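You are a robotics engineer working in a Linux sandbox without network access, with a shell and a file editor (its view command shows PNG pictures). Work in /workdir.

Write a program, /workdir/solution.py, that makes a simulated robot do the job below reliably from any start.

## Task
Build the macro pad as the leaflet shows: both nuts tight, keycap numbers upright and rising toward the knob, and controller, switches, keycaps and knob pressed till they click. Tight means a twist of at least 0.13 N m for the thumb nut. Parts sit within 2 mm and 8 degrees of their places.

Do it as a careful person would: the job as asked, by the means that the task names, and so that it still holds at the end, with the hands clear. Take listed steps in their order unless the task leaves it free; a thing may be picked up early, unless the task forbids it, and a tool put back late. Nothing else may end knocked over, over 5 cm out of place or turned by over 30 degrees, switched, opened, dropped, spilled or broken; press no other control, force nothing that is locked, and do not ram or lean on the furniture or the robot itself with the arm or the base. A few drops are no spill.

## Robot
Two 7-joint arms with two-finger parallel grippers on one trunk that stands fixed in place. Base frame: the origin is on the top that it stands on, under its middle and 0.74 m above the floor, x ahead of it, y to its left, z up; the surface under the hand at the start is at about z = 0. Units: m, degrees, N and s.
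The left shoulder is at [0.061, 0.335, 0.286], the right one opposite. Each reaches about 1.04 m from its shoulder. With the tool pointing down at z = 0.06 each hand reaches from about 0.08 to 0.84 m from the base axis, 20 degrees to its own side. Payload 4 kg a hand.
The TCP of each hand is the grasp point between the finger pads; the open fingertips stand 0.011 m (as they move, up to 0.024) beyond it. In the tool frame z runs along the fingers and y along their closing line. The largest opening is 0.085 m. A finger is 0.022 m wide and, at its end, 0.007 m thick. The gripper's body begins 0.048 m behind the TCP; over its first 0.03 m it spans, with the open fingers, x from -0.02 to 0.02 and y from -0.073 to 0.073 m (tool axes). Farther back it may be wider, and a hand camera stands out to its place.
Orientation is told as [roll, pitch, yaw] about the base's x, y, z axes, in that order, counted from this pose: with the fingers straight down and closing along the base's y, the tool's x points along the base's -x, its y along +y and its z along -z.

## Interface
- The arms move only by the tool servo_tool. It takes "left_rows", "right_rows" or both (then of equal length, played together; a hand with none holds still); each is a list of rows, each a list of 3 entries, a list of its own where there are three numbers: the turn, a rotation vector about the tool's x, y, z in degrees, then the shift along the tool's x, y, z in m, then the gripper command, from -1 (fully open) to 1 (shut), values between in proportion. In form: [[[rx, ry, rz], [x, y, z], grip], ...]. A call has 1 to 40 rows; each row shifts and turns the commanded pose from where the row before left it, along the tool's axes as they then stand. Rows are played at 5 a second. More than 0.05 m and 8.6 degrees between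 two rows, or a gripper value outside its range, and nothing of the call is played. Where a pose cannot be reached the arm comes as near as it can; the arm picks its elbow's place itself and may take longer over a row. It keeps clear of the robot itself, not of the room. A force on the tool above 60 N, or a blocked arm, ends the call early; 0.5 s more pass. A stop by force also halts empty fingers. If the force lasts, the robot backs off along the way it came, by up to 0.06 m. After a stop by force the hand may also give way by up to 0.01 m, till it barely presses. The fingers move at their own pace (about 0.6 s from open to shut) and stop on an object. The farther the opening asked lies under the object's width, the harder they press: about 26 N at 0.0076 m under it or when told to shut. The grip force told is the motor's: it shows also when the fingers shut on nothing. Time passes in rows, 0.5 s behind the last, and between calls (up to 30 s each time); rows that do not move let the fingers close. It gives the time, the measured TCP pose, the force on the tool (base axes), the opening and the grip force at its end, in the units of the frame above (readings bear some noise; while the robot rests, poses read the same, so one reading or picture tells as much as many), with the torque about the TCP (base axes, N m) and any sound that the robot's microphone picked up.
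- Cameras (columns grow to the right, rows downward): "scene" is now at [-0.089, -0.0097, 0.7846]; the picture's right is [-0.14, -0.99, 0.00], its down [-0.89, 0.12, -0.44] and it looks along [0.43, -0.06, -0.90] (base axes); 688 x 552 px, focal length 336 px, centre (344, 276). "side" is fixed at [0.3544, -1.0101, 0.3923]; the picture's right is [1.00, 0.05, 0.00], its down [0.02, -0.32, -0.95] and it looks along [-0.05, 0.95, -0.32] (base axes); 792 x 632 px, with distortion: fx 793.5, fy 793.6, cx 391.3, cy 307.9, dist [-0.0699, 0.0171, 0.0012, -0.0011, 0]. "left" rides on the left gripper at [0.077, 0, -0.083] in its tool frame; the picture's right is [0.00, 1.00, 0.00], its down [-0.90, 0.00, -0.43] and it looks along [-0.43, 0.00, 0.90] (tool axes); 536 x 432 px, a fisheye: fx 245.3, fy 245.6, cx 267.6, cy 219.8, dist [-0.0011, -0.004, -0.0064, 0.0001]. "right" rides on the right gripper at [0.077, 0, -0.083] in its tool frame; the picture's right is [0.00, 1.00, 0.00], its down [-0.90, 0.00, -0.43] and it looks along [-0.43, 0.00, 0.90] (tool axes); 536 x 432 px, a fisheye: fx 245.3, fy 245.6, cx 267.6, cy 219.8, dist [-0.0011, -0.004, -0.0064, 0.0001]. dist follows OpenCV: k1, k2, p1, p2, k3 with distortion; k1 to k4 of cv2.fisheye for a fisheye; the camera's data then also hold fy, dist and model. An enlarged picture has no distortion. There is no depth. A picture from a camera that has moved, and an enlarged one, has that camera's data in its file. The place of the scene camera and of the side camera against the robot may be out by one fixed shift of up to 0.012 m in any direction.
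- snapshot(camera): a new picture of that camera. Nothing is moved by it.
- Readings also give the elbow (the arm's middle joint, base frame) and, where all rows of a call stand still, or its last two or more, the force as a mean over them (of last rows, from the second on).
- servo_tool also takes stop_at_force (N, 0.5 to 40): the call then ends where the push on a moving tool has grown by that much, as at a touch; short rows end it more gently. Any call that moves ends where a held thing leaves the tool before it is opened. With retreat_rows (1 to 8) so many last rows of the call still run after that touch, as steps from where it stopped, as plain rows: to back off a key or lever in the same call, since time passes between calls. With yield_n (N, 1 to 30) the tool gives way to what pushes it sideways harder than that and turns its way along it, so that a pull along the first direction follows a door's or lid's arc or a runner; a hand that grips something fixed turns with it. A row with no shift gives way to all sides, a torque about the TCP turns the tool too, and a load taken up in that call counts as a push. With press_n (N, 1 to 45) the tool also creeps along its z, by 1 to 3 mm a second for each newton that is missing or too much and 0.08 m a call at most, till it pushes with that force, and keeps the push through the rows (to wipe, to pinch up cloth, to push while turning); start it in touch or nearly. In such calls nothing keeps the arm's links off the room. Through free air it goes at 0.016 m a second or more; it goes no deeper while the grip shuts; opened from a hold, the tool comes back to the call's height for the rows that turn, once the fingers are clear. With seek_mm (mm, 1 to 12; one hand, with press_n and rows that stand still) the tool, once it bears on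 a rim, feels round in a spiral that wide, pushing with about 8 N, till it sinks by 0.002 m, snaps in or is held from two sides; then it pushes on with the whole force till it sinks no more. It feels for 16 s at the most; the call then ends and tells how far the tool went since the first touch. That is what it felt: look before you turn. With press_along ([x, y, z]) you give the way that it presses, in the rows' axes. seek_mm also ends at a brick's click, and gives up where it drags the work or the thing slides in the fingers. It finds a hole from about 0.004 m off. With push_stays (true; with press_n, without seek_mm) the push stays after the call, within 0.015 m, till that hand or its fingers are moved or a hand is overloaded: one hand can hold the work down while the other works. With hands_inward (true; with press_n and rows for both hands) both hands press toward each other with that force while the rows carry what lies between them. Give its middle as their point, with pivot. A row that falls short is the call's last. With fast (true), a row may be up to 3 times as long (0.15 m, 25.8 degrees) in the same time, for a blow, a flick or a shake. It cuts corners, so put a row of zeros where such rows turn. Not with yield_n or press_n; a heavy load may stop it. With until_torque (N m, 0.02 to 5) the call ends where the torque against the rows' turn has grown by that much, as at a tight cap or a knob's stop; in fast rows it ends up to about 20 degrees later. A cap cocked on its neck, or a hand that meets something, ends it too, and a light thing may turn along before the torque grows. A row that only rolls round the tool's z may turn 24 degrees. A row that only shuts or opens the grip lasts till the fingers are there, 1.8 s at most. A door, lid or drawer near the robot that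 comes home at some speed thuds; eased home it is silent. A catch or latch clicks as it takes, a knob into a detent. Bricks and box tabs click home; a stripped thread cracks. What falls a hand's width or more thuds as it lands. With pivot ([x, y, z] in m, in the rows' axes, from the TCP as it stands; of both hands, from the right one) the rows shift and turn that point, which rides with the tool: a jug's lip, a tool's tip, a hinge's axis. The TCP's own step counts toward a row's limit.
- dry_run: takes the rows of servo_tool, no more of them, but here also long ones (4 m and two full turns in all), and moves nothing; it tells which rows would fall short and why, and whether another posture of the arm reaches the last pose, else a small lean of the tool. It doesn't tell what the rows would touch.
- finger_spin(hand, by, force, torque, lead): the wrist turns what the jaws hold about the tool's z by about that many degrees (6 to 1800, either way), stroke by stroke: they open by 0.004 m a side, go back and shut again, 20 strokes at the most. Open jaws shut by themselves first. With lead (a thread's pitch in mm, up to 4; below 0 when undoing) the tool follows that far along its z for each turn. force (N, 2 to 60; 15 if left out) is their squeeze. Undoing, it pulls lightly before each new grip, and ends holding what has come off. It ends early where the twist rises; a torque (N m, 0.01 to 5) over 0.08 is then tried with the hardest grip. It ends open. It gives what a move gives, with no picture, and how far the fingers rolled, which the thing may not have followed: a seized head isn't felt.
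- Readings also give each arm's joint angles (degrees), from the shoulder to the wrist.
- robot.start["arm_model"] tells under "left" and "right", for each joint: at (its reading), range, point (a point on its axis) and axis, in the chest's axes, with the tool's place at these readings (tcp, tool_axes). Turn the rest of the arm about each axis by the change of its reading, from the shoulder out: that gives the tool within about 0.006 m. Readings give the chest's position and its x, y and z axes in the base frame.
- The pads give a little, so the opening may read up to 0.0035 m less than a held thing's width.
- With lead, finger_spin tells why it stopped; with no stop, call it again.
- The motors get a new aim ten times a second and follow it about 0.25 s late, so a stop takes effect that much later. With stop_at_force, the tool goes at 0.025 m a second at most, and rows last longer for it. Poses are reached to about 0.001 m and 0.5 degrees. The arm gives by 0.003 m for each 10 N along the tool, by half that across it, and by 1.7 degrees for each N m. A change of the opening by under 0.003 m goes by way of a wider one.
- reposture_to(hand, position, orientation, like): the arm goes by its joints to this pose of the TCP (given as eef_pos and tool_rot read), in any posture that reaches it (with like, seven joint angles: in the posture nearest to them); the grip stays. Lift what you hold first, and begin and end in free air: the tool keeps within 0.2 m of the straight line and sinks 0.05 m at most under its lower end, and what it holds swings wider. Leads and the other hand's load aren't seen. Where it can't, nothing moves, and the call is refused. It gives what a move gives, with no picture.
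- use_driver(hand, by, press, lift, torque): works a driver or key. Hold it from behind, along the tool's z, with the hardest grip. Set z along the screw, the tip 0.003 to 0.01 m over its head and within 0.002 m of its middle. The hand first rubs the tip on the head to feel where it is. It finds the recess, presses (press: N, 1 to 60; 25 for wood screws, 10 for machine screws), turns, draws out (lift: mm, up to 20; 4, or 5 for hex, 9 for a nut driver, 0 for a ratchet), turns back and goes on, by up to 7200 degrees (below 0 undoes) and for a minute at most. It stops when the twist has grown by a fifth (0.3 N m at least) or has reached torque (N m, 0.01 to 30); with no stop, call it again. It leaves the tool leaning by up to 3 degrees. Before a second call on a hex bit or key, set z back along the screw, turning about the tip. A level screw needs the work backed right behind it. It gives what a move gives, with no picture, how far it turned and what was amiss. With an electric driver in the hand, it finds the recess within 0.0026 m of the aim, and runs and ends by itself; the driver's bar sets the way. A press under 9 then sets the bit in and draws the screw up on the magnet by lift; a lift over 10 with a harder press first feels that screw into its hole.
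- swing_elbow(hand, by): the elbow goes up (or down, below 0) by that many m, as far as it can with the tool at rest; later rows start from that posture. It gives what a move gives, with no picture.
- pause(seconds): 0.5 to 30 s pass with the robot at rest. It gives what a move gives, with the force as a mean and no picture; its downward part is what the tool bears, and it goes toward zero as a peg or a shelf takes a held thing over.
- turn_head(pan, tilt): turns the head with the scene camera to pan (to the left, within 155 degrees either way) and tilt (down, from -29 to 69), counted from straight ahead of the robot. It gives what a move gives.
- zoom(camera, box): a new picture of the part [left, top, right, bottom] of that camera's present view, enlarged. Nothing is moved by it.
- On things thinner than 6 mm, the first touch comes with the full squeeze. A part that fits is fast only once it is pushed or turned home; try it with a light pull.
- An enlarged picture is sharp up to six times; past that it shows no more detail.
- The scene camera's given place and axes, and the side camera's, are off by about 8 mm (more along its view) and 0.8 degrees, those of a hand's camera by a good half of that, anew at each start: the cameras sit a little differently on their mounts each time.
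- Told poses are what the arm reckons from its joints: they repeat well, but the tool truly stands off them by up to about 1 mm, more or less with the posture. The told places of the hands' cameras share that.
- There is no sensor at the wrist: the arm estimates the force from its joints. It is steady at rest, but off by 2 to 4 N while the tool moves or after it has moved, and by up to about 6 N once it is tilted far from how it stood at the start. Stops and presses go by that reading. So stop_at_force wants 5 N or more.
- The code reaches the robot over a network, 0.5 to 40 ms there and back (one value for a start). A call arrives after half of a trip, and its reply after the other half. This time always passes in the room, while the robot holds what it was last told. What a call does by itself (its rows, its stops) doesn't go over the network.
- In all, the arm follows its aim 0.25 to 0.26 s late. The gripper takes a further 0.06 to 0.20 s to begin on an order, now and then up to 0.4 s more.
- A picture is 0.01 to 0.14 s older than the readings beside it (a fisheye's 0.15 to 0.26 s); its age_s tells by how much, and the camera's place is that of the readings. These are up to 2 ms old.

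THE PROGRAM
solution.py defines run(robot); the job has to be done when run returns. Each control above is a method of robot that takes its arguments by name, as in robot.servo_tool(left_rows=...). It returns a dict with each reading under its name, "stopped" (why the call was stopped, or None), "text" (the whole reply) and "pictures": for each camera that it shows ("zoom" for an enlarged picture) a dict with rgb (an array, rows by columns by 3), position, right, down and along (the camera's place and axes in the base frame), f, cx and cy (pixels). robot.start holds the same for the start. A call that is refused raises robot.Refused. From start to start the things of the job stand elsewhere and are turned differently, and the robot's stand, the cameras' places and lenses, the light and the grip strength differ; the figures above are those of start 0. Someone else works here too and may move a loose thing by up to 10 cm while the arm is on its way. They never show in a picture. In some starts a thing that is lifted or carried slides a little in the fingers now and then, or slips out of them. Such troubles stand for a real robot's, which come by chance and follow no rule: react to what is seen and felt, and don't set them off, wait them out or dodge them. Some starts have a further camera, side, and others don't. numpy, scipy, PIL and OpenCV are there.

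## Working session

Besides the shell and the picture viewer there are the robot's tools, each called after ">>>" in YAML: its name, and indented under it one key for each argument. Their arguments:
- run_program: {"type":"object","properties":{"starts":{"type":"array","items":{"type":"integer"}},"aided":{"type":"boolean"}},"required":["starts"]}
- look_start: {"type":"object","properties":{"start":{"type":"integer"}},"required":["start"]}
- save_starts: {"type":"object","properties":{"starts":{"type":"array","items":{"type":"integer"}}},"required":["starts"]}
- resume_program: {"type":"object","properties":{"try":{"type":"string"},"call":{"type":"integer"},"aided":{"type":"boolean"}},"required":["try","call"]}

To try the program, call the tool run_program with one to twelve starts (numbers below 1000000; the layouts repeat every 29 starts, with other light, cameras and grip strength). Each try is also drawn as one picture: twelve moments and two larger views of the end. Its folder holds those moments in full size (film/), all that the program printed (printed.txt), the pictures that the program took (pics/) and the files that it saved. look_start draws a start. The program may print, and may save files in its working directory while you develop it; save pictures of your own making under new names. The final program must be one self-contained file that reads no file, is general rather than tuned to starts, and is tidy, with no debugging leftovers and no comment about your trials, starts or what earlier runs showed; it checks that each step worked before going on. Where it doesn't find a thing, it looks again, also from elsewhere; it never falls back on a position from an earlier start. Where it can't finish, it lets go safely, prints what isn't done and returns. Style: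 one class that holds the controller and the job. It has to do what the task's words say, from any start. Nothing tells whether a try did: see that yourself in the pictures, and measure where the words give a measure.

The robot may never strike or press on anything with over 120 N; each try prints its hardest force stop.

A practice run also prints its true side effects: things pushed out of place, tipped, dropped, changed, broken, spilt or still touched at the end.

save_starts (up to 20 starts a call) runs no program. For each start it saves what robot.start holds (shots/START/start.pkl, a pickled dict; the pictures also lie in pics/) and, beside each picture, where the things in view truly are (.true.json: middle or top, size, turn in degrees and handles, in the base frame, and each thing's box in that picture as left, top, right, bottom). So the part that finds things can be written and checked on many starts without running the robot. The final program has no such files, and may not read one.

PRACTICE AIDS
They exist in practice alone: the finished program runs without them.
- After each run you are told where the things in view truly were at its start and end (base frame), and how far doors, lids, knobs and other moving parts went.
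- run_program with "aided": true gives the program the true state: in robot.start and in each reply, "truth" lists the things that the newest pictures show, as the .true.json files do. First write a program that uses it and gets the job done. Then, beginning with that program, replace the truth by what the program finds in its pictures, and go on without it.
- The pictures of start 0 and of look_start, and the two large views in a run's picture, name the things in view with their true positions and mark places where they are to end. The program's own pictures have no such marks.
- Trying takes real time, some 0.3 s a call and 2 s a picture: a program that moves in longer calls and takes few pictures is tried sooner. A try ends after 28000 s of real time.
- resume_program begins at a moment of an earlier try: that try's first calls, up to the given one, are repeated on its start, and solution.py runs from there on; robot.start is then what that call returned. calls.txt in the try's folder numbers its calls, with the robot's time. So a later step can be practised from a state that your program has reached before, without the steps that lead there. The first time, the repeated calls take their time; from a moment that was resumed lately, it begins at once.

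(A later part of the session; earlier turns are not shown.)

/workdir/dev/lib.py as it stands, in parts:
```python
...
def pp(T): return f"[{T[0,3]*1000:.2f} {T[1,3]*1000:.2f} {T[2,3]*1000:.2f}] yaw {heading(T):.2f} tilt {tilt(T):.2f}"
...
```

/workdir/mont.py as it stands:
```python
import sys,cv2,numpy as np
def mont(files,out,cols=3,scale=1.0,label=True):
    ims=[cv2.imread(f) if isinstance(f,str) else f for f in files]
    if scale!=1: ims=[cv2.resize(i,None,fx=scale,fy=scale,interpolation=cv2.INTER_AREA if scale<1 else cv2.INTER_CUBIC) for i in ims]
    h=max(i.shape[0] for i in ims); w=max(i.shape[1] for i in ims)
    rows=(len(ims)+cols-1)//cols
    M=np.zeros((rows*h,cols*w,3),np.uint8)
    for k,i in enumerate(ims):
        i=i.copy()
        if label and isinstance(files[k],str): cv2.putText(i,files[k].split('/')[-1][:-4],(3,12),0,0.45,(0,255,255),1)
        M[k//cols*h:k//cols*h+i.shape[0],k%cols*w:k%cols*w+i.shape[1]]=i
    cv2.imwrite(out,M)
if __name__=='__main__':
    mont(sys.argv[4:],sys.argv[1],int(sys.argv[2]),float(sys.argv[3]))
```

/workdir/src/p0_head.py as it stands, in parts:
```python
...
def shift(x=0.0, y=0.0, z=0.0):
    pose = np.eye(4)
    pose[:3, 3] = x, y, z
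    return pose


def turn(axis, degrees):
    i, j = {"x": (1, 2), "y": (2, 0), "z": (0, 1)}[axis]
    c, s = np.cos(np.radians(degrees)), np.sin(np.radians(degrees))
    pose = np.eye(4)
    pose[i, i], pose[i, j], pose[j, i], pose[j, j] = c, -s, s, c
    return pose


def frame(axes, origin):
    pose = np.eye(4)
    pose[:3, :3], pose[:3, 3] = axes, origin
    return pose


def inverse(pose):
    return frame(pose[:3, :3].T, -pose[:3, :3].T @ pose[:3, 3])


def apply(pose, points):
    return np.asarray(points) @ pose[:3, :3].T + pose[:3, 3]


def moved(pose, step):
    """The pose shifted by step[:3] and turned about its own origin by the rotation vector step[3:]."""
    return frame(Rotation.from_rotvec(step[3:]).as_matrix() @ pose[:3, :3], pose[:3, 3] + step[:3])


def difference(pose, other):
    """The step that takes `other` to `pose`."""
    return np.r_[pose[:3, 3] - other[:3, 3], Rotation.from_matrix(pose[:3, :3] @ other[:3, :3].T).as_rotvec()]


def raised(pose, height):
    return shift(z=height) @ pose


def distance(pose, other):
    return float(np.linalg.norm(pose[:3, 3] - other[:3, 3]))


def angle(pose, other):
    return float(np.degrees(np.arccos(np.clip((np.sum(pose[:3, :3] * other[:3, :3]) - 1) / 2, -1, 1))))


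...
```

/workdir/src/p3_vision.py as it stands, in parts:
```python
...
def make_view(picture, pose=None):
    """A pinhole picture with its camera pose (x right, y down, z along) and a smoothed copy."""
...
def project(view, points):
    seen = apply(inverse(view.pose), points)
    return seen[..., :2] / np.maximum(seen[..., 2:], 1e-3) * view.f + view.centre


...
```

```bash
cd /workdir; cat src/p3_vision.py; cat devlib.py; cat dev/lib.py; cat solution.py
```

```text
# ---------------------------------------------------------------- pictures and model fitting

def make_view(picture, pose=None):
    """A pinhole picture with its camera pose (x right, y down, z along) and a smoothed copy."""
    if pose is None:
        pose = camera_pose(picture)
    rgb = np.ascontiguousarray(picture["rgb"][:, :, :3])
    tone = cv2.GaussianBlur(rgb.astype(np.float32), (0, 0), 0.9)
    return Record(rgb=rgb, tone=tone, pose=pose, f=picture["f"], covers=[],
                  centre=np.array([picture["cx"], picture["cy"]]) - 0.5, size=np.array(rgb.shape[1::-1]))


def camera_pose(picture):
    axes = np.array([picture["right"], picture["down"], picture["along"]], float).T
    return frame(Rotation.from_matrix(axes).as_matrix(), picture["position"])


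def project(view, points):
    seen = apply(inverse(view.pose), points)
    return seen[..., :2] / np.maximum(seen[..., 2:], 1e-3) * view.f + view.centre


def on_level(view, pixels, z):
    """Where the pixels' rays meet the level plane at height z."""
    flat = (np.asarray(pixels, float) - view.centre) / view.f
    rays = np.concatenate([flat, np.ones_like(flat[..., :1])], -1) @ view.pose[:3, :3].T
    return view.pose[:3, 3] + rays * (z - view.pose[2, 3]) / np.minimum(rays[..., 2:], -0.05)


def sample(image, pixels):
    pixels = pixels.astype(np.float32)
    return cv2.remap(image, pixels[..., 0], pixels[..., 1], cv2.INTER_LINEAR, borderMode=cv2.BORDER_REPLICATE)


def visible_edges(model, pose, view, most=700):
    """The edge points that the view should show: their indices, pixels and normals in the picture."""
    eye = apply(inverse(pose), view.pose[:3, 3])
    sight = unit(eye - model.points)
    first, second = np.sum(sight * model.first, 1), np.sum(sight * model.second, 1)
    shown = np.where(model.rounded, first * second < 0, np.maximum(first, second) > 0.03)
    pixels = project(view, apply(pose, model.points))
    shown &= ((pixels > 4) & (pixels < view.size - 5)).all(1) & (np.abs(np.sum(sight * model.along, 1)) < 0.97)
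    index = np.flatnonzero(shown)
    index = index[np.linspace(0, len(index) - 1, min(len(index), most)).astype(int)]
    index = index[~hidden(model, model.points[index], eye)]
    for cover, place in view.covers:
        back = inverse(place)
        index = index[~hidden(cover, apply(back @ pose, model.points[index]), apply(back, view.pose[:3, 3]))]
    ahead = project(view, apply(pose, model.points[index] + 0.1 * MM * model.along[index]))
    along = unit(ahead - pixels[index])
    return index, pixels[index], np.c_[-along[:, 1], along[:, 0]]


def nearest_edges(view, pixels, normals, reach):
    """For each point the offset along its normal to the likeliest edge in the picture, and its clearness."""
    steps = np.arange(-int(2.5 * reach) - 3, int(2.5 * reach) + 4)
    line = pixels[:, None] + steps[None, :, None] * normals[:, None]
    side = 1.5 * np.c_[normals[:, 1], -normals[:, 0]][:, None]
    profile = sum(sample(view.tone, line + k * side) for k in (-1, 0, 1)) / 3
    slope = np.linalg.norm(profile[:, 2:] - profile[:, :-2], axis=2) / 2
    before, peak, after = slope[:, :-2], slope[:, 1:-1], slope[:, 2:]
    offset = steps[2:-2] + np.clip((after - before) / (2 * np.maximum(2 * peak - before - after, 1e-6)), -0.5, 0.5)
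    faint = 0.045 * (profile[:, 2:-2].mean(2) + 25)
    clear = np.where((peak >= before) & (peak > after), peak ** 2 / (peak ** 2 + faint ** 2), 0.0)
    best = np.argmax(clear * np.exp(-0.5 * (offset / reach) ** 2), axis=1)
    rows = np.arange(len(pixels))
    return offset[rows, best], clear[rows, best]


def edge_terms(model, pose, view, reach):
    """Offsets to the picture's edges, their weights, and how they change with a step of the pose."""
    index, pixels, normals = visible_edges(model, pose, view)
    if not len(index):
        return np.zeros(0), np.zeros(0), np.zeros((0, 6)), np.zeros((0, 3))
    offset, clear = nearest_edges(view, pixels, normals, reach)
    points = apply(pose, model.points[index])
    seen = apply(inverse(view.pose), points)
    slope = np.c_[normals, -np.sum(normals * seen[:, :2], 1) / seen[:, 2]] * view.f / seen[:, 2:]
    slope = slope @ view.pose[:3, :3].T
    weight = clear * np.exp(-0.5 * (offset / reach) ** 2)
    return offset, weight, np.c_[slope, np.cross(points - pose[:3, 3], slope)], points


def fit(model, pose, views, leeway, reaches=(8, 5, 3, 2, 1.3), prior=None):
    """Pulls the model onto the views' edges. `leeway` is the spread about the prior: 3 in mm, 3 in degrees."""
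    prior = pose if prior is None else prior
    stiffness = np.diag(np.r_[np.multiply(leeway[:3], MM), np.radians(leeway[3:])] ** -2.0)
    for reach in reaches:
        for _ in range(4):
            matrix, pull = stiffness.copy(), stiffness @ difference(prior, pose)
            for view in views:
                offset, weight, slopes, _ = edge_terms(model, pose, view, reach)
                weight = weight / (4 * reach ** 2)
                matrix += slopes.T @ (slopes * weight[:, None])
                pull += slopes.T @ (offset * weight)
            step = np.linalg.solve(matrix, pull)
            pose = moved(pose, step)
            if np.abs(step[:3]).max() < 0.01 * MM * reach and np.abs(step[3:]).max() < 0.0005 * reach:
                break
    return pose


def match(model, pose, views):
    """The share of the model's visible edges that the views bear out."""
    weights = np.concatenate([edge_terms(model, pose, view, 1.5)[1] for view in views])
    return float(weights.sum() / max(len(weights), 40))

import numpy as np, time, pickle
from scipy.spatial.transform import Rotation as Rot
R0=np.diag([-1.,1,-1])
def rotz(d): return Rot.from_euler('z',d,degrees=True).as_matrix()
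def rpy(r): return Rot.from_euler('xyz',r,degrees=True).as_matrix()@R0
def down(yaw,pitch=0,roll=0): return rpy([roll,pitch,yaw])
CAM=np.array([0.077,0,-0.083])
class Dev:
    def __init__(s,robot):
        s.r=robot; s.last=robot.start; s.grip={'left':-1,'right':-1}
    def pose(s,h):
        return np.array(s.last[h+'_eef_pos']), rpy(s.last[h+'_tool_rot'])
    def rows(s,h,p,R,grip=None,step=0.04,ang=8.0,n=None):
        p0,Ra=s.pose(h)
        g=s.grip[h] if grip is None else grip
        s.grip[h]=g
        rv=Rot.from_matrix(Ra.T@R).as_rotvec()
        if n is None: n=max(1,int(np.ceil(np.linalg.norm(p-p0)/step)),int(np.ceil(np.degrees(np.linalg.norm(rv))/ang)))
        out=[]
        for i in range(n):
            Ri=Ra@Rot.from_rotvec(rv*i/n).as_matrix()
            out.append([np.degrees(rv/n).tolist(),(Ri.T@(p-p0)/n).tolist(),float(g)])
        return out
    def move(s,h,p,R=None,grip=None,step=0.04,ang=8.0,hold=0,**kw):
        p=np.array(p,float)
        if R is None: R=s.pose(h)[1]
        rows=s.rows(h,p,R,grip,step,ang)
        rows+= [[[0,0,0],[0,0,0],rows[-1][2]]]*hold
        t=time.time()
        while rows:
            s.last=s.r.servo_tool(**{h+'_rows':rows[:40]},**kw); rows=rows[40:]
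        q,Q=s.pose(h)
        print(f"move {h} t={s.last['t']} real={time.time()-t:.1f} err={np.round((q-p)*1000,1)} ang={np.degrees(Rot.from_matrix(Q.T@R).magnitude()):.2f} F={s.last[h+'_wrist_force']} w={s.last[h+'_width']} gf={s.last[h+'_grasp_force']} stop={s.last['stopped']} j={s.last[h+'_joint angles']}")
        return s.last
    def zoom_at(s,h,P,k=6):
        p,R=s.pose(h)
        d=R.T@(np.array(P)-p)-CAM
        x=d[1]; y=-0.9026*d[0]-0.4304*d[2]; z=-0.4304*d[0]+0.9026*d[2]
        r=np.hypot(x,y)+1e-12; th=np.arctan2(r,z)
        u=267.6+245.3*th*x/r; v=219.8+245.6*th*y/r
        w,hh=536/k/2,432/k/2
        u=np.clip(u,w,536-w); v=np.clip(v,hh,432-hh)
        t=time.time()
        r=s.r.zoom(camera=h,box=[int(round(u-w)),int(round(v-hh)),int(round(u+w)),int(round(v+hh))])
        print('zoom',round(time.time()-t,1),'s')
        return r

SIGN={'left':np.array([-1,1,1,1,1,1,1.]),'right':np.array([1,1,-1,1,-1,1,-1.])}
def Rz(a): c,s=np.cos(a),np.sin(a); return np.array([[c,-s,0],[s,c,0],[0,0,1]])
def Ry(a): c,s=np.cos(a),np.sin(a); return np.array([[c,0,s],[0,1,0],[-s,0,c]])
def ik(h,p,R,psi,L1=0.4208,L2=0.3143):
    S=np.array([0.06,0.33 if h=='left' else -0.33,0.2858]); W=p-0.3095*R[:,2]
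    d=np.linalg.norm(W-S); n=(W-S)/d
    a=(L1*L1-L2*L2+d*d)/(2*d); r=np.sqrt(max(L1*L1-a*a,1e-6))
    up=np.array([0,0,1.])-n[2]*n; up/=np.linalg.norm(up); lf=np.cross(up,n)
    E=S+a*n+r*(np.cos(np.radians(psi))*up+np.sin(np.radians(psi))*lf)
    u=(E-S)/L1; v=(W-E)/np.linalg.norm(W-E)
    q1=np.arctan2(u[1],u[0]); q2=np.arccos(u[2]); A=Rz(q1)@Ry(q2); w=A.T@v
    q3=np.arctan2(w[1],w[0]); q4=np.arccos(w[2]); A=A@Rz(q3)@Ry(q4); M=A.T@R@Rz(np.pi)
    q5=np.arctan2(M[1,2],M[0,2]); q6=np.arccos(M[2,2]); q7=np.arctan2(M[2,1],-M[2,0])
    return np.degrees([q1,q2,q3,q4,q5,q6,q7])*SIGN[h]
def go(d,h,p,R,psi=0):
    q=ik(h,np.array(p,float),R,psi); t=time.time()
    o=Rot.from_matrix(R@R0).as_euler('xyz',degrees=True)
    try: d.last=d.r.reposture_to(hand=h,position=[float(x) for x in p],orientation=o.tolist(),like=q.tolist())
    except d.r.Refused as e: print('REFUSED',np.round(q),e); return None
    a,B=d.pose(h)
    print(f"go {h} t={d.last['t']} real={time.time()-t:.1f} err={np.round((a-p)*1000,1)} ang={np.degrees(Rot.from_matrix(B.T@R).magnitude()):.2f} stop={d.last['stopped']} like={np.round(q)} j={d.last[h+'_joint angles']}")
    return d.last
def view(P,yaw,pitch,dist):
    R=down(yaw,pitch); return np.array(P)-R[:,2]*dist,R
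import sys,glob,pickle
sys.path.insert(0,'/workdir')
from mont import mont
for _f in sorted(glob.glob('/workdir/src/p[0-4]_*.py')): exec(compile(open(_f).read(),_f,'exec'))
np.set_printoptions(precision=3,suppress=True,linewidth=170)
def draw(view,items,scale=1,gain=1.3,crop=None):
    im=np.clip(view.rgb[:,:,::-1]*gain,0,255).astype(np.uint8)
    im=cv2.resize(im,None,fx=scale,fy=scale,interpolation=cv2.INTER_CUBIC)
    for model,pose in items:
        idx,px,n=visible_edges(model,pose,view,3000)
        if not len(idx): continue
        o,c=nearest_edges(view,px,n,1.5); w=c*np.exp(-0.5*(o/1.5)**2)
        for p,k in zip(px,w):
            q=(p+0.5)*scale-0.5
            cv2.circle(im,(int(round(q[0]*8)),int(round(q[1]*8))),6,(255,255,0) if k>0.4 else (255,0,255),-1,cv2.LINE_AA,3)
    if crop is not None:
        c=((project(view,items[0][1][:3,3]))*scale).astype(int); c=np.clip(c,crop//2,np.array(im.shape[1::-1])-crop//2)
        im=im[c[1]-crop//2:c[1]+crop//2,c[0]-crop//2:c[0]+crop//2]
    return im
def pp(T): return f"[{T[0,3]*1000:.2f} {T[1,3]*1000:.2f} {T[2,3]*1000:.2f}] yaw {heading(T):.2f} tilt {tilt(T):.2f}"
def bundle(build,dims,free,pose,pics,cams,fitcam=False,reaches=(12,8,5,3,2,1.5,1.2),vs=(0.3,0.03),lee=(50,50,50,50,50,50),dsig=1.0,covers=None):
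    """joint fit: pose, dims, camera offsets (cams[hand] 4x4 in camera frame), per-view wobble"""
    views=[make_view(p) for p in pics]; told=[v.pose.copy() for v in views]
    if covers:
        for v,p in zip(views,pics): v.covers=covers(p)
    hands=['left','right']; nv=len(views); nd=len(free); N=6+nd+12+6*nv
    wob=np.zeros((nv,6)); d0=dict(dims); dims=dict(dims); pose0=pose.copy()
    for reach in reaches:
        for it in range(4):
            m=build(dims); dm=[]
            for k in free:
                for eps in (1e-4,-1e-4):
                    m2=build({**dims,k:dims[k]+eps})
                    if m2.points.shape==m.points.shape: break
                dm.append((m2.points-m.points)/eps)
            H=np.zeros((N,N)); g=np.zeros(N)
            pr=np.r_[np.array(lee[:3])*MM,np.radians(lee[3:]),[dsig]*nd,([5e-3]*3+[0.01]*3 if fitcam else [1e-8]*6)*2,([vs[0]*MM]*3+[np.radians(vs[1])]*3)*nv]**-2.0
            cur=np.r_[difference(pose,pose0),[dims[k]-d0[k] for k in free],difference(cams['left'],np.eye(4)),difference(cams['right'],np.eye(4)),wob.ravel()]
            if not fitcam: cur[6+nd:18+nd]=0
            H+=np.diag(pr); g-=pr*cur; sc=[]
            for i,(v,p) in enumerate(zip(views,pics)):
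                v.pose=moved(told[i]@cams[p['hand']],wob[i])
                idx,_,_=visible_edges(m,pose,v)
                o,w,J,P=edge_terms(m,pose,v,reach); sc.append(w.mean()); w=w/(4*reach**2)
                A=np.zeros((len(o),N)); A[:,:6]=J
                for j in range(nd): A[:,6+j]=np.sum(J[:,:3]*(dm[j][idx]@pose[:3,:3].T),1)
                Jc=-np.c_[J[:,:3],np.cross(P-v.pose[:3,3],J[:,:3])]
                A[:,18+nd+6*i:24+nd+6*i]=Jc
                R=told[i][:3,:3]; k=6+nd+6*hands.index(p['hand'])
                A[:,k:k+3]=Jc[:,:3]@R; A[:,k+3:k+6]=Jc[:,3:]@R
                H+=A.T@(A*w[:,None]); g+=A.T@(o*w)
            x=np.linalg.solve(H,g); pose=moved(pose,x[:6])
            for j,k in enumerate(free): dims[k]+=x[6+j]
            for j,h in enumerate(hands):
                if fitcam and any(p['hand']==h for p in pics): cams[h]=moved(cams[h],x[6+nd+6*j:12+nd+6*j])
            wob+=x[18+nd:].reshape(nv,6)
    sd=np.sqrt(np.diag(np.linalg.inv(H)))
    print('pose',pp(pose),'scores',np.array(sc))
    print('  '.join(f"{k}={dims[k]:.2f}({sd[6+j]:.2f})" for j,k in enumerate(free)))
    if fitcam:
        for h in hands: d=difference(cams[h],np.eye(4)); print(h,d[:3]*1000,np.degrees(d[3:]))
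    print('wobble mm',np.abs(wob[:,:3]).max(0)*1000)
    return pose,dims,views,build(dims)
import sys,os; sys.path.insert(0,'/workdir')
from devlib import *
def run(robot):
    d=Dev(robot); out=[]
    def keep(name,pic,h=None):
        pic['name']=name; pic['hand']=h
        if h: pic['tool']=d.pose(h); pic['width']=d.last[h+'_width']
        out.append(pic)
    def shot(name,h,P,k): keep(name,d.zoom_at(h,P,k)['pictures']['zoom'],h)
    for h,s in (('left',1),('right',-1)):
        go(d,h,[0.33,0.27*s,0.28],down(-90*s+0),0)
        p,R=d.pose(h)
        shot('f2',h,p+R@[0,0,0],2)
        shot('fa',h,p+R@[0,0.045,-0.005],5); shot('fb',h,p+R@[0,-0.045,-0.005],5)
        shot('over',h,[0.33,0.27*s,0],1.3)
        d.move(h,p,R,grip=0.3,hold=3)
        shot('fc',h,p+R@[0,0,0.005],4)
        d.move(h,p,R,grip=-1)
        go(d,h,[0.24,0.33*s,0.62],down(-20*s,-30),0)
    r=robot.turn_head(pan=0,tilt=66)
    pic=robot.snapshot(camera='scene')['pictures']['scene']; keep('scene',pic)
    Rc=np.array([pic['right'],pic['down'],pic['along']])
    for x in (0.16,0.46):
        for y in (-0.39,0,0.39):
            P=np.array([[x+a*0.17,y+b*0.22,0] for a in(-1,1) for b in(-1,1)])
            q=(P-pic['position'])@Rc.T; uv=q[:,:2]/q[:,2:]*pic['f']+[pic['cx'],pic['cy']]
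            box=np.r_[uv.min(0),uv.max(0)].round().astype(int).tolist()
            keep('tile',robot.zoom(camera='scene',box=box)['pictures']['zoom'])
    pickle.dump(out,open('shots.pkl','wb'))
    print('END')
```

View /workdir/start0/pics/000_scene.png

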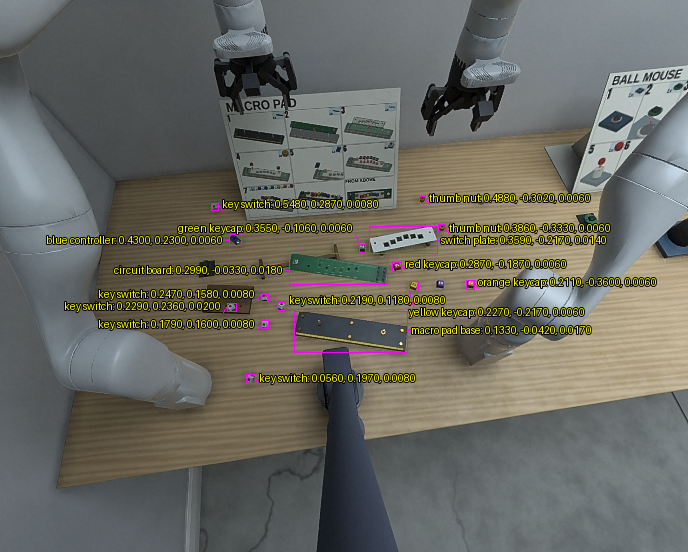

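```bash
cd /workdir; ls runs runs/* | head -60; cat mont.py; cat dev/m4.py; cat dev/m1.py; ls shots/0 shots/0/pics; python3 -c "
import json;d=json.load(open('shots/0/pics/000_scene.true.json'));print(json.dumps(d)[:1500])"
```

```text
runs:
002_start0
003_start2
004_start2
005_start0
005_start19
005_start4

runs/002_start0:
calls.txt
film
film.png
pics
printed.txt
solution.py

runs/003_start2:
calls.txt
film
film.png
pics
printed.txt
solution.py

runs/004_start2:
calls.txt
film
film.png
pics
printed.txt
shots.pkl
solution.py

runs/005_start0:
calls.txt
film
film.png
pics
printed.txt
shots.pkl
solution.py

runs/005_start19:
calls.txt
film
film.png
pics
printed.txt
shots.pkl
solution.py

runs/005_start4:
calls.txt
film
film.png
pics
printed.txt
shots.pkl
solution.py
import sys,cv2,numpy as np
def mont(files,out,cols=3,scale=1.0,label=True):
    ims=[cv2.imread(f) if isinstance(f,str) else f for f in files]
    if scale!=1: ims=[cv2.resize(i,None,fx=scale,fy=scale,interpolation=cv2.INTER_AREA if scale<1 else cv2.INTER_CUBIC) for i in ims]
    h=max(i.shape[0] for i in ims); w=max(i.shape[1] for i in ims)
    rows=(len(ims)+cols-1)//cols
    M=np.zeros((rows*h,cols*w,3),np.uint8)
    for k,i in enumerate(ims):
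        i=i.copy()
        if label and isinstance(files[k],str): cv2.putText(i,files[k].split('/')[-1][:-4],(3,12),0,0.45,(0,255,255),1)
        M[k//cols*h:k//cols*h+i.shape[0],k%cols*w:k%cols*w+i.shape[1]]=i
    cv2.imwrite(out,M)
if __name__=='__main__':
    mont(sys.argv[4:],sys.argv[1],int(sys.argv[2]),float(sys.argv[3]))
exec(open('/workdir/dev/lib.py').read())
from scipy.optimize import least_squares
S=pickle.load(open('dev/s2.pkl','rb')); cams=pickle.load(open('dev/cams2b.pkl','rb'))
def pads(d):
    a=np.radians([0,30,60,90]); r=d['r']; X=11
    half=np.c_[X-r+r*np.cos(a),-r+r*np.sin(a)]
    o=np.vstack([[[X,-d['len']]],half,half[::-1]*[-1,1],[[-X,-d['len']]]])
    ps=[]
    for s in (0,180):
        T=turn('z',s)@shift(0,-d['w']/2*MM,d['tip']*MM)@turn('x',90)
        ps+=placed([solid(o,0,d['t']),solid(o,0,d['s'],edges='t')],T)
    return edge_model(ps,0.6)
ims=[]
for i in range(5):
    p=S[i]; w=p['width']*1000
    D=dict(w=w,tip=np.sqrt(57.1**2-(w/2-4.9)**2)-32.7,t=7.2,s=0.8,len=37.5,r=3)
    T0=frame(p['tool'][1],p['tool'][0]); print('w',w,'tip',D['tip'], apply(inverse(T0),p['position']))
    T,D1,views,m=bundle(pads,D,[],T0,[p],cams,False,reaches=(8,5,3,2),lee=(1,1,1,.05,.05,.05),vs=(.001,.0001))
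    T,D1,views,m=bundle(pads,D,['w','t','len','r'],T,[p],cams,False,reaches=(3,2,1.3),lee=(1,1,1,.05,.05,.05),vs=(.001,.0001))
    print('   off',(inverse(T0)@T)[:3,3]*1000)
    ims.append(draw(views[0],[(m,T)],2 if i else 1,2.0,crop=536))
mont(ims,'pics/a.png',3)
exec(open('/workdir/dev/lib.py').read())
S=pickle.load(open('dev/s2.pkl','rb'))
def plate(d):
    ps=[solid(oblong(d['L'],d['W']),0,d['T'])]
    for i in range(6): ps.append(mark(oblong(d['h'],d['h'],at=(d['x0']+d['p']*i,d[f'y{i}'])),d['T']))
    for s in (-1,1): ps.append(mark(ring(d['r'],(s*d['sx'],d['sy']),16),d['T']))
    return edge_model(ps,1.5)
def base(d):
    ps=[solid(oblong(d['L'],d['W'],0.8),0,d['T'],edges='t'),mark(oblong(d['sl'],d['sw'],at=(0,d['sy'])),d['T'])]
    for x,y in [(-d['px'],d['py1']),(-d['px'],d['py2']),(d['px'],d['py1']),(d['px'],d['py2']),(0,d['py3']),(0,d['py4'])]:
        ps.append(solid(ring(d['pr'],(x,y),6,30),d['T'],d['H']))
    for s in (-1,1):
        at=(s*d['ux'],d['uy'])
        ps+=[solid(ring(d['hr'],at,6,30),d['T'],d['H']),solid(ring(d['ur'],at,16),d['H'],d['U'],edges='s',rounded=True)]
    return edge_model(ps,1.0)
cams={'left':np.eye(4),'right':np.eye(4)}
D=dict(L=131,W=30,T=8,sl=127,sw=2.5,sy=-25.5,px=119,py1=18,py2=-14,py3=19,py4=-15,pr=4,H=16,ux=76,uy=6,hr=6,ur=2,U=33)
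pics=[s for s in S if s['name']=='base']
T0=shift(.269,-.031,0)@turn('z',-89)
m=base(D)
for i in range(2):
  T,D1,views,m=bundle(base,D,[],T0,pics,cams,True,reaches=(30,20,12,8,5),lee=(.5,.5,.1,.01,.01,.3))
T,D1,views,m=bundle(base,D,[k for k in D if k not in ('U','L')],T0,pics,cams,True,lee=(.5,.5,.1,.01,.01,.3))
pickle.dump(cams,open('dev/cams2.pkl','wb'))
mont([draw(views[i],[(m,T)]) for i in (0,1,4,5,8,10)],'pics/a.png',3)
shots/0:
pics
start.pkl

shots/0/pics:
000_left.json
000_left.png
000_left.true.json
000_right.json
000_right.png
000_right.true.json
000_scene.json
000_scene.png
000_scene.true.json
000_side.json
000_side.png
000_side.true.json
{"time_s": 0.0, "things": [{"name": "macro pad base", "centre": [0.133, -0.042, 0.017], "size": [0.262, 0.06, 0.034], "yaw": -107.0, "tilt": 0, "foot_top_z": [0.0, 0.034], "box": [294, 311, 407, 352]}, {"name": "circuit board", "centre": [0.299, -0.033, 0.018], "size": [0.252, 0.044, 0.022], "yaw": 73.0, "tilt": 17, "foot_top_z": [0.0, 0.036], "box": [289, 253, 387, 284]}, {"name": "switch plate", "centre": [0.359, -0.217, 0.014], "size": [0.174, 0.044, 0.005], "yaw": -86.0, "tilt": 0, "foot_top_z": [0.012, 0.017], "box": [369, 226, 437, 253]}, {"name": "thumb nut", "centre": [0.386, -0.333, 0.006], "size": [0.018, 0.018, 0.012], "yaw": 161.0, "tilt": 0, "foot_top_z": [0.0, 0.012], "box": [438, 224, 445, 231]}, {"name": "thumb nut", "centre": [0.488, -0.302, 0.006], "size": [0.018, 0.018, 0.012], "yaw": -116.0, "tilt": 0, "foot_top_z": [0.0, 0.012], "box": [419, 196, 425, 203]}, {"name": "blue controller", "centre": [0.43, 0.23, 0.006], "size": [0.018, 0.034, 0.011], "yaw": 130.0, "tilt": 0, "foot_top_z": [0.0, 0.011], "box": [229, 234, 241, 245]}, {"name": "key switch", "centre": [0.247, 0.158, 0.008], "size": [0.016, 0.016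, 0.018], "yaw": 179.0, "tilt": 31, "foot_top_z": [-0.003, 0.02], "box": [261, 294, 268, 301]}, {"name": "key switch", "centre": [0.056, 0.197, 0.008], "size": [0.016, 0.016, 0.018], "yaw": -34.0, "tilt": 31, "foot_top_z": [-0.003, 0.02], "box": [246, 374, 255, 383]}, {"name": "key switch", "centre": [0.548, 0.287, 0.008], "size": [0.016, 0.016, 0.018], "y
```

```bash
cd /workdir; cat > src/p4_arm.py <<'EOF'

# ---------------------------------------------------------------- the arms

HANDS = ("left", "right")
SIDE = {"left": 1, "right": -1}
UPPER_ARM, FOREARM, WRIST_TO_TCP = 0.4208, 0.3143, 0.3095
JOINT_SIGNS = {"left": np.array([-1, 1, 1, 1, 1, 1, 1]), "right": np.array([1, 1, -1, 1, -1, 1, -1])}
JOINT_LOW = np.array([-170, -120, -170, 14, -170, -112, -168])
JOINT_HIGH = np.array([170, 120, 170, 141, 170, 112, 168])
POINTING_DOWN = turn("y", 180)
FULL_OPENING = 0.085


def shoulder(hand):
    return np.array([0.06, 0.33 * SIDE[hand], 0.2858])


def skeleton(hand, joints):
    """Elbow, wrist and tool pose at these joint angles."""
    q = joints * JOINT_SIGNS[hand]
    elbow = shift(*shoulder(hand)) @ turn("z", q[0]) @ turn("y", q[1]) @ shift(z=UPPER_ARM)
    wrist = elbow @ turn("z", q[2]) @ turn("y", q[3]) @ shift(z=FOREARM)
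    tool = wrist @ turn("z", q[4]) @ turn("y", q[5]) @ turn("z", q[6] + 180) @ shift(z=WRIST_TO_TCP)
    return elbow[:3, 3], wrist[:3, 3], tool


def ball_angles(axes, level):
    """Turns about z, y and z that give the axes; of the two ways, that with turn number `level` within 90."""
    first = np.degrees(np.arctan2(axes[1, 2], axes[0, 2]))
    second = np.degrees(np.arccos(np.clip(axes[2, 2], -1, 1)))
    third = np.degrees(np.arctan2(axes[2, 1], -axes[2, 0]))
    if abs((first, second, third)[level]) > 90:
        return first - np.copysign(180, first), -second, third - np.copysign(180, third)
    return first, second, third


def posture(hand, tool, swivel):
    """Joint angles for the tool pose, with the elbow swung inward by `swivel` degrees; None if out of range."""
    span = tool[:3, 3] - WRIST_TO_TCP * tool[:3, 2] - shoulder(hand)
    length = np.linalg.norm(span)
    bend = (length ** 2 - UPPER_ARM ** 2 - FOREARM ** 2) / (2 * UPPER_ARM * FOREARM)
    if abs(bend) >= 1:
        return None
    bend = np.degrees(np.arccos(bend))
    lift = np.degrees(np.arccos((length ** 2 + UPPER_ARM ** 2 - FOREARM ** 2) / (2 * length * UPPER_ARM)))
    upper = (turn("z", np.degrees(np.arctan2(span[1], span[0]))) @ turn("y", np.degrees(np.arccos(span[2] / length)))
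             @ turn("z", swivel * SIDE[hand]) @ turn("y", -lift))
    rest = inverse(upper @ turn("y", bend)) @ tool @ turn("z", 180)
    joints = np.r_[ball_angles(upper, 2), bend, ball_angles(rest, 0)] * JOINT_SIGNS[hand]
    return joints if (joints > JOINT_LOW).all() and (joints < JOINT_HIGH).all() else None
EOF
cat > /tmp/t.py <<'EOF'
exec(open('/workdir/dev/lib.py').read())
for h,j in (('left',[14.0, 35.0, -28.0, 59.7, 15.5, 88.6, 142.2]),('right',[-46.3, 39.6, -88.3, 93.9, 39.6, 85.8, 134.9])):
    e,w,T=skeleton(h,np.array(j)); print(e,w,pp(T))
    for sw in (-60,-40,-20,0,20,40):
        q=posture(h,T,sw)
        if q is not None: print(sw,q,skeleton(h,q)[0],distance(skeleton(h,q)[2],T),angle(skeleton(h,q)[2],T))
for h in HANDS:
    e,w,T=skeleton(h,np.array([0,-5,0,50,0,105,90.])); print(e,w,T)
EOF
python3 /tmp/t.py
```

```text
[0.294 0.272 0.63 ] [0.542 0.079 0.623] [541.76 77.89 313.47] yaw 179.88 tilt 179.87
-60 [ -1.627  48.891 -77.64   59.7    48.481 101.03  122.467] [0.377 0.339 0.562] 2.6945789820192466e-16 1.2074182697257333e-06
-40 [  3.055  41.115 -56.176  59.7    33.071  93.624 131.103] [0.336 0.315 0.603] 1.1857187100668868e-16 1.2074182697257333e-06
-20 [ 13.017  35.315 -30.187  59.7    16.776  88.841 141.367] [0.297 0.275 0.629] 2.5172027167143304e-16 0.0
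0 [ 27.551  33.099   0.     59.7    -0.129  87.197 152.572] [0.264 0.224 0.638] 1.3877787807814457e-16 1.2074182697257333e-06
20 [ 42.085  35.315  30.187  59.7   -17.028  88.891 163.77 ] [0.241 0.167 0.629] 2.482534153247273e-16 1.2074182697257333e-06
[ 0.245 -0.524  0.61 ] [ 0.467 -0.303  0.588] [467.51 -301.89 278.13] yaw 179.77 tilt 179.85
-60 [133.851 -44.29   85.831  93.9    44.052  89.992 130.217] [ 0.264 -0.542  0.587] 1.2412670766236366e-16 0.0
-40 [-44.651  32.013 -77.192  93.9    31.552  79.829 143.295] [ 0.219 -0.487  0.643] 1.2412670766236366e-16 0.0
-20 [-32.455  20.907 -50.422  93.9    16.561  73.057 158.795] [ 0.187 -0.411  0.679] 1.2412670766236366e-16 0.0
20 [  40.12    20.907   50.422   93.9    -16.859   73.145 -166.827] [ 0.175 -0.233  0.679] 1.5700924586837752e-16 0.0
40 [  52.316   32.013   77.192   93.9    -31.808   79.99  -151.369] [ 0.196 -0.153  0.643] 1.1102230246251565e-16 0.0
[0.023 0.33  0.705] [0.246 0.33  0.927] [[ 0.    -0.866  0.5    0.4  ]
 [-1.    -0.     0.     0.33 ]
 [ 0.    -0.5   -0.866  0.659]
 [ 0.     0.     0.     1.   ]]
[ 0.023 -0.33   0.705] [ 0.246 -0.33   0.927] [[-0.     0.866  0.5    0.4  ]
 [ 1.     0.     0.    -0.33 ]
 [-0.     0.5   -0.866  0.659]
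 [ 0.     0.     0.     1.   ]]
```

```bash
cd /workdir; python3 - <<'EOF'
s=open('src/p4_arm.py').read()
s=s.replace('''def ball_angles(axes, level):
    """Turns about z, y and z that give the axes; of the two ways, that with turn number `level` within 90."""''','''def ball_angles(axes, share):
    """Turns about z, y and z that give the axes: the way with the smaller turns, the last weighed by `share`."""''')
s=s.replace("if abs((first, second, third)[level]) > 90:","if (1 - share) * abs(first) + share * abs(third) > 90:")
s=s.replace("ball_angles(upper, 2), bend, ball_angles(rest, 0)","ball_angles(upper, 0.5), bend, ball_angles(rest, 0.0)")
open('src/p4_arm.py','w').write(s)
EOF
cat > dev/raw.py <<'EOF'
# raw dev controller for experiments
exec(open('/workdir/dev/lib.py').read())
import time
CAMERA=frame(np.array([[0,1,0],[-0.9026,0,-0.4304],[-0.4304,0,0.9026]]).T,[0.077,0,-0.083])
def downp(x,y,z,yaw=0,pitch=0): return shift(x,y,z)@turn('z',yaw)@POINTING_DOWN@turn('y',pitch)
class Raw:
    def __init__(s,robot):
        s.r=robot; s.last=robot.start; s.grip={h:-1 for h in HANDS}; s.aim={h:s.tool(h) for h in HANDS}; s.out=[]
    def tool(s,h): return frame(Rotation.from_euler('xyz',s.last[h+'_tool_rot'],degrees=True).as_matrix(),s.last[h+'_eef_pos'])@POINTING_DOWN
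    def rows(s,h,T,step=0.04,ang=8,hold=0):
        A=s.aim[h]; d=difference(T,A); n=max(1,int(np.ceil(np.linalg.norm(d[:3])/step)),int(np.ceil(np.degrees(np.linalg.norm(d[3:]))/ang)))
        out=[]
        for i in range(n):
            R=moved(A,d*i/n)[:3,:3]
            out.append([np.degrees(R.T@d[3:]/n).tolist(),(R.T@d[:3]/n).tolist(),float(s.grip[h])])
        return out+[[[0,0,0],[0,0,0],float(s.grip[h])]]*hold
    def rep(s,name,h,T):
        d=difference(s.tool(h),T)
        print(f"{name} {h} t={s.last['t']} err={np.round(d[:3]*1000,1)} {np.round(np.degrees(d[3:]),2)} F={s.last[h+'_wrist_force']} w={s.last[h+'_width']} stop={s.last['stopped']}")
    def move(s,h,T,grip=None,step=0.04,hold=0,**kw):
        if grip is not None: s.grip[h]=grip
        s.last=s.r.servo_tool(**{h+'_rows':s.rows(h,T,step,hold=hold)},**kw)
        s.aim[h]=s.tool(h) if s.last['stopped'] else T
        s.rep('move',h,T)
    def go(s,h,T,sw=0):
        q=posture(h,T,sw)
        if q is None: print('no posture'); return False
        o=Rotation.from_matrix((T@inverse(POINTING_DOWN))[:3,:3]).as_euler('xyz',degrees=True)
        try: s.last=s.r.reposture_to(hand=h,position=T[:3,3].tolist(),orientation=o.tolist(),like=q.tolist())
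        except s.r.Refused as e: print('REFUSED',np.round(q),e); return False
        s.aim[h]=T; s.rep('go',h,T); print('   like',np.round(q),s.last[h+'_joint angles']); return True
    def zoom(s,name,h,P,k):
        x,y,z=apply(inverse(s.tool(h)@CAMERA),P)
        r=np.hypot(x,y)+1e-12; th=np.arctan2(r,z)
        u=267.6+245.3*th*x/r; v=219.8+245.6*th*y/r; w,hh=268/k,216/k
        u=np.clip(u,w,536-w); v=np.clip(v,hh,432-hh)
        p=s.r.zoom(camera=h,box=[int(round(u-w)),int(round(v-hh)),int(round(u+w)),int(round(v+hh))])['pictures']['zoom']
        p.update(name=name,hand=h,tool=s.tool(h),width=s.last[h+'_width']); s.out.append(p); return p
    def save(s): pickle.dump(s.out,open('shots.pkl','wb'))
EOF
cat > solution.py <<'EOF'
exec(open('/workdir/dev/raw.py').read())
def run(robot):
    d=Raw(robot)
    first=abs(robot.start['left_eef_pos'][0]-0.537)<0.001
    for h in HANDS:
        T=skeleton(h,np.array([0,-5,0,50,0,105,90.]))[2]
        d.go(h,T)
    robot.turn_head(pan=0,tilt=66)
    pic=robot.snapshot(camera='scene')['pictures']['scene']; pic['name']='scene'; d.out.append(pic)
    v=make_view(pic)
    for x in (0.16,0.46):
        for y in (-0.39,0,0.39):
            uv=project(v,np.array([[x+a*0.17,y+b*0.22,0] for a in(-1,1) for b in(-1,1)]))
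            p=robot.zoom(camera='scene',box=np.r_[uv.min(0),uv.max(0)].round().astype(int).tolist())['pictures']['zoom']; p['name']='tile'; d.out.append(p)
    d.save()
    if first:
        h='left'
        for yaw in (30,90,135,180,-90):
          for st in ((0.28,0.0),(0.2,-0.2)):
            if not d.go(h,downp(*st,0.12,yaw)): continue
            r=robot.dry_run(left_rows=d.rows(h,downp(*st,0.03,yaw),0.1)); a=d.aim[h]
            d.aim[h]=downp(*st,0.12,yaw)
            rows=d.rows(h,downp(*st,0.03,yaw),1); d.aim[h]=downp(*st,0.03,yaw); rows+=d.rows(h,downp(0,0,0.03,yaw),1); d.aim[h]=a
            print(yaw,st,robot.dry_run(left_rows=rows)['text'][:330])
        T=downp(0.43,0.2,0.06,100); d.go(h,raised(T,0.06)); d.move(h,T)
        for v in ((1,0,0),(.3,0,0),(.3,0,0),(-.3,0,0),(-.3,0,0),(0,.3,0),(0,.3,0),(0,-.3,0),(0,-.3,0),(0,0,-.3),(0,0,-.3),(0,0,0),(0,0,-10),(0,0,0),(0,0,10)):
            T=shift(*np.array(v)*MM)@T; print(v,end=' '); d.move(h,T)
        for a in (.3,.3,-.3,-.3):
            T=T@turn('z',a); d.move(h,T)
        for yaw,pitch in ((100,0),(40,-20),(170,-20),(220,20)):
            T=downp(0.43,0.23,0.008,yaw,pitch)@shift(z=-0.035); d.go(h,raised(T,0.06)); d.move(h,T); d.zoom('ctrl',h,[0.43,0.23,0.006],6); d.move(h,raised(T,0.06))
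        d.save()
    print('\n'*40+'END')
EOF
```

```text
(no output)
```

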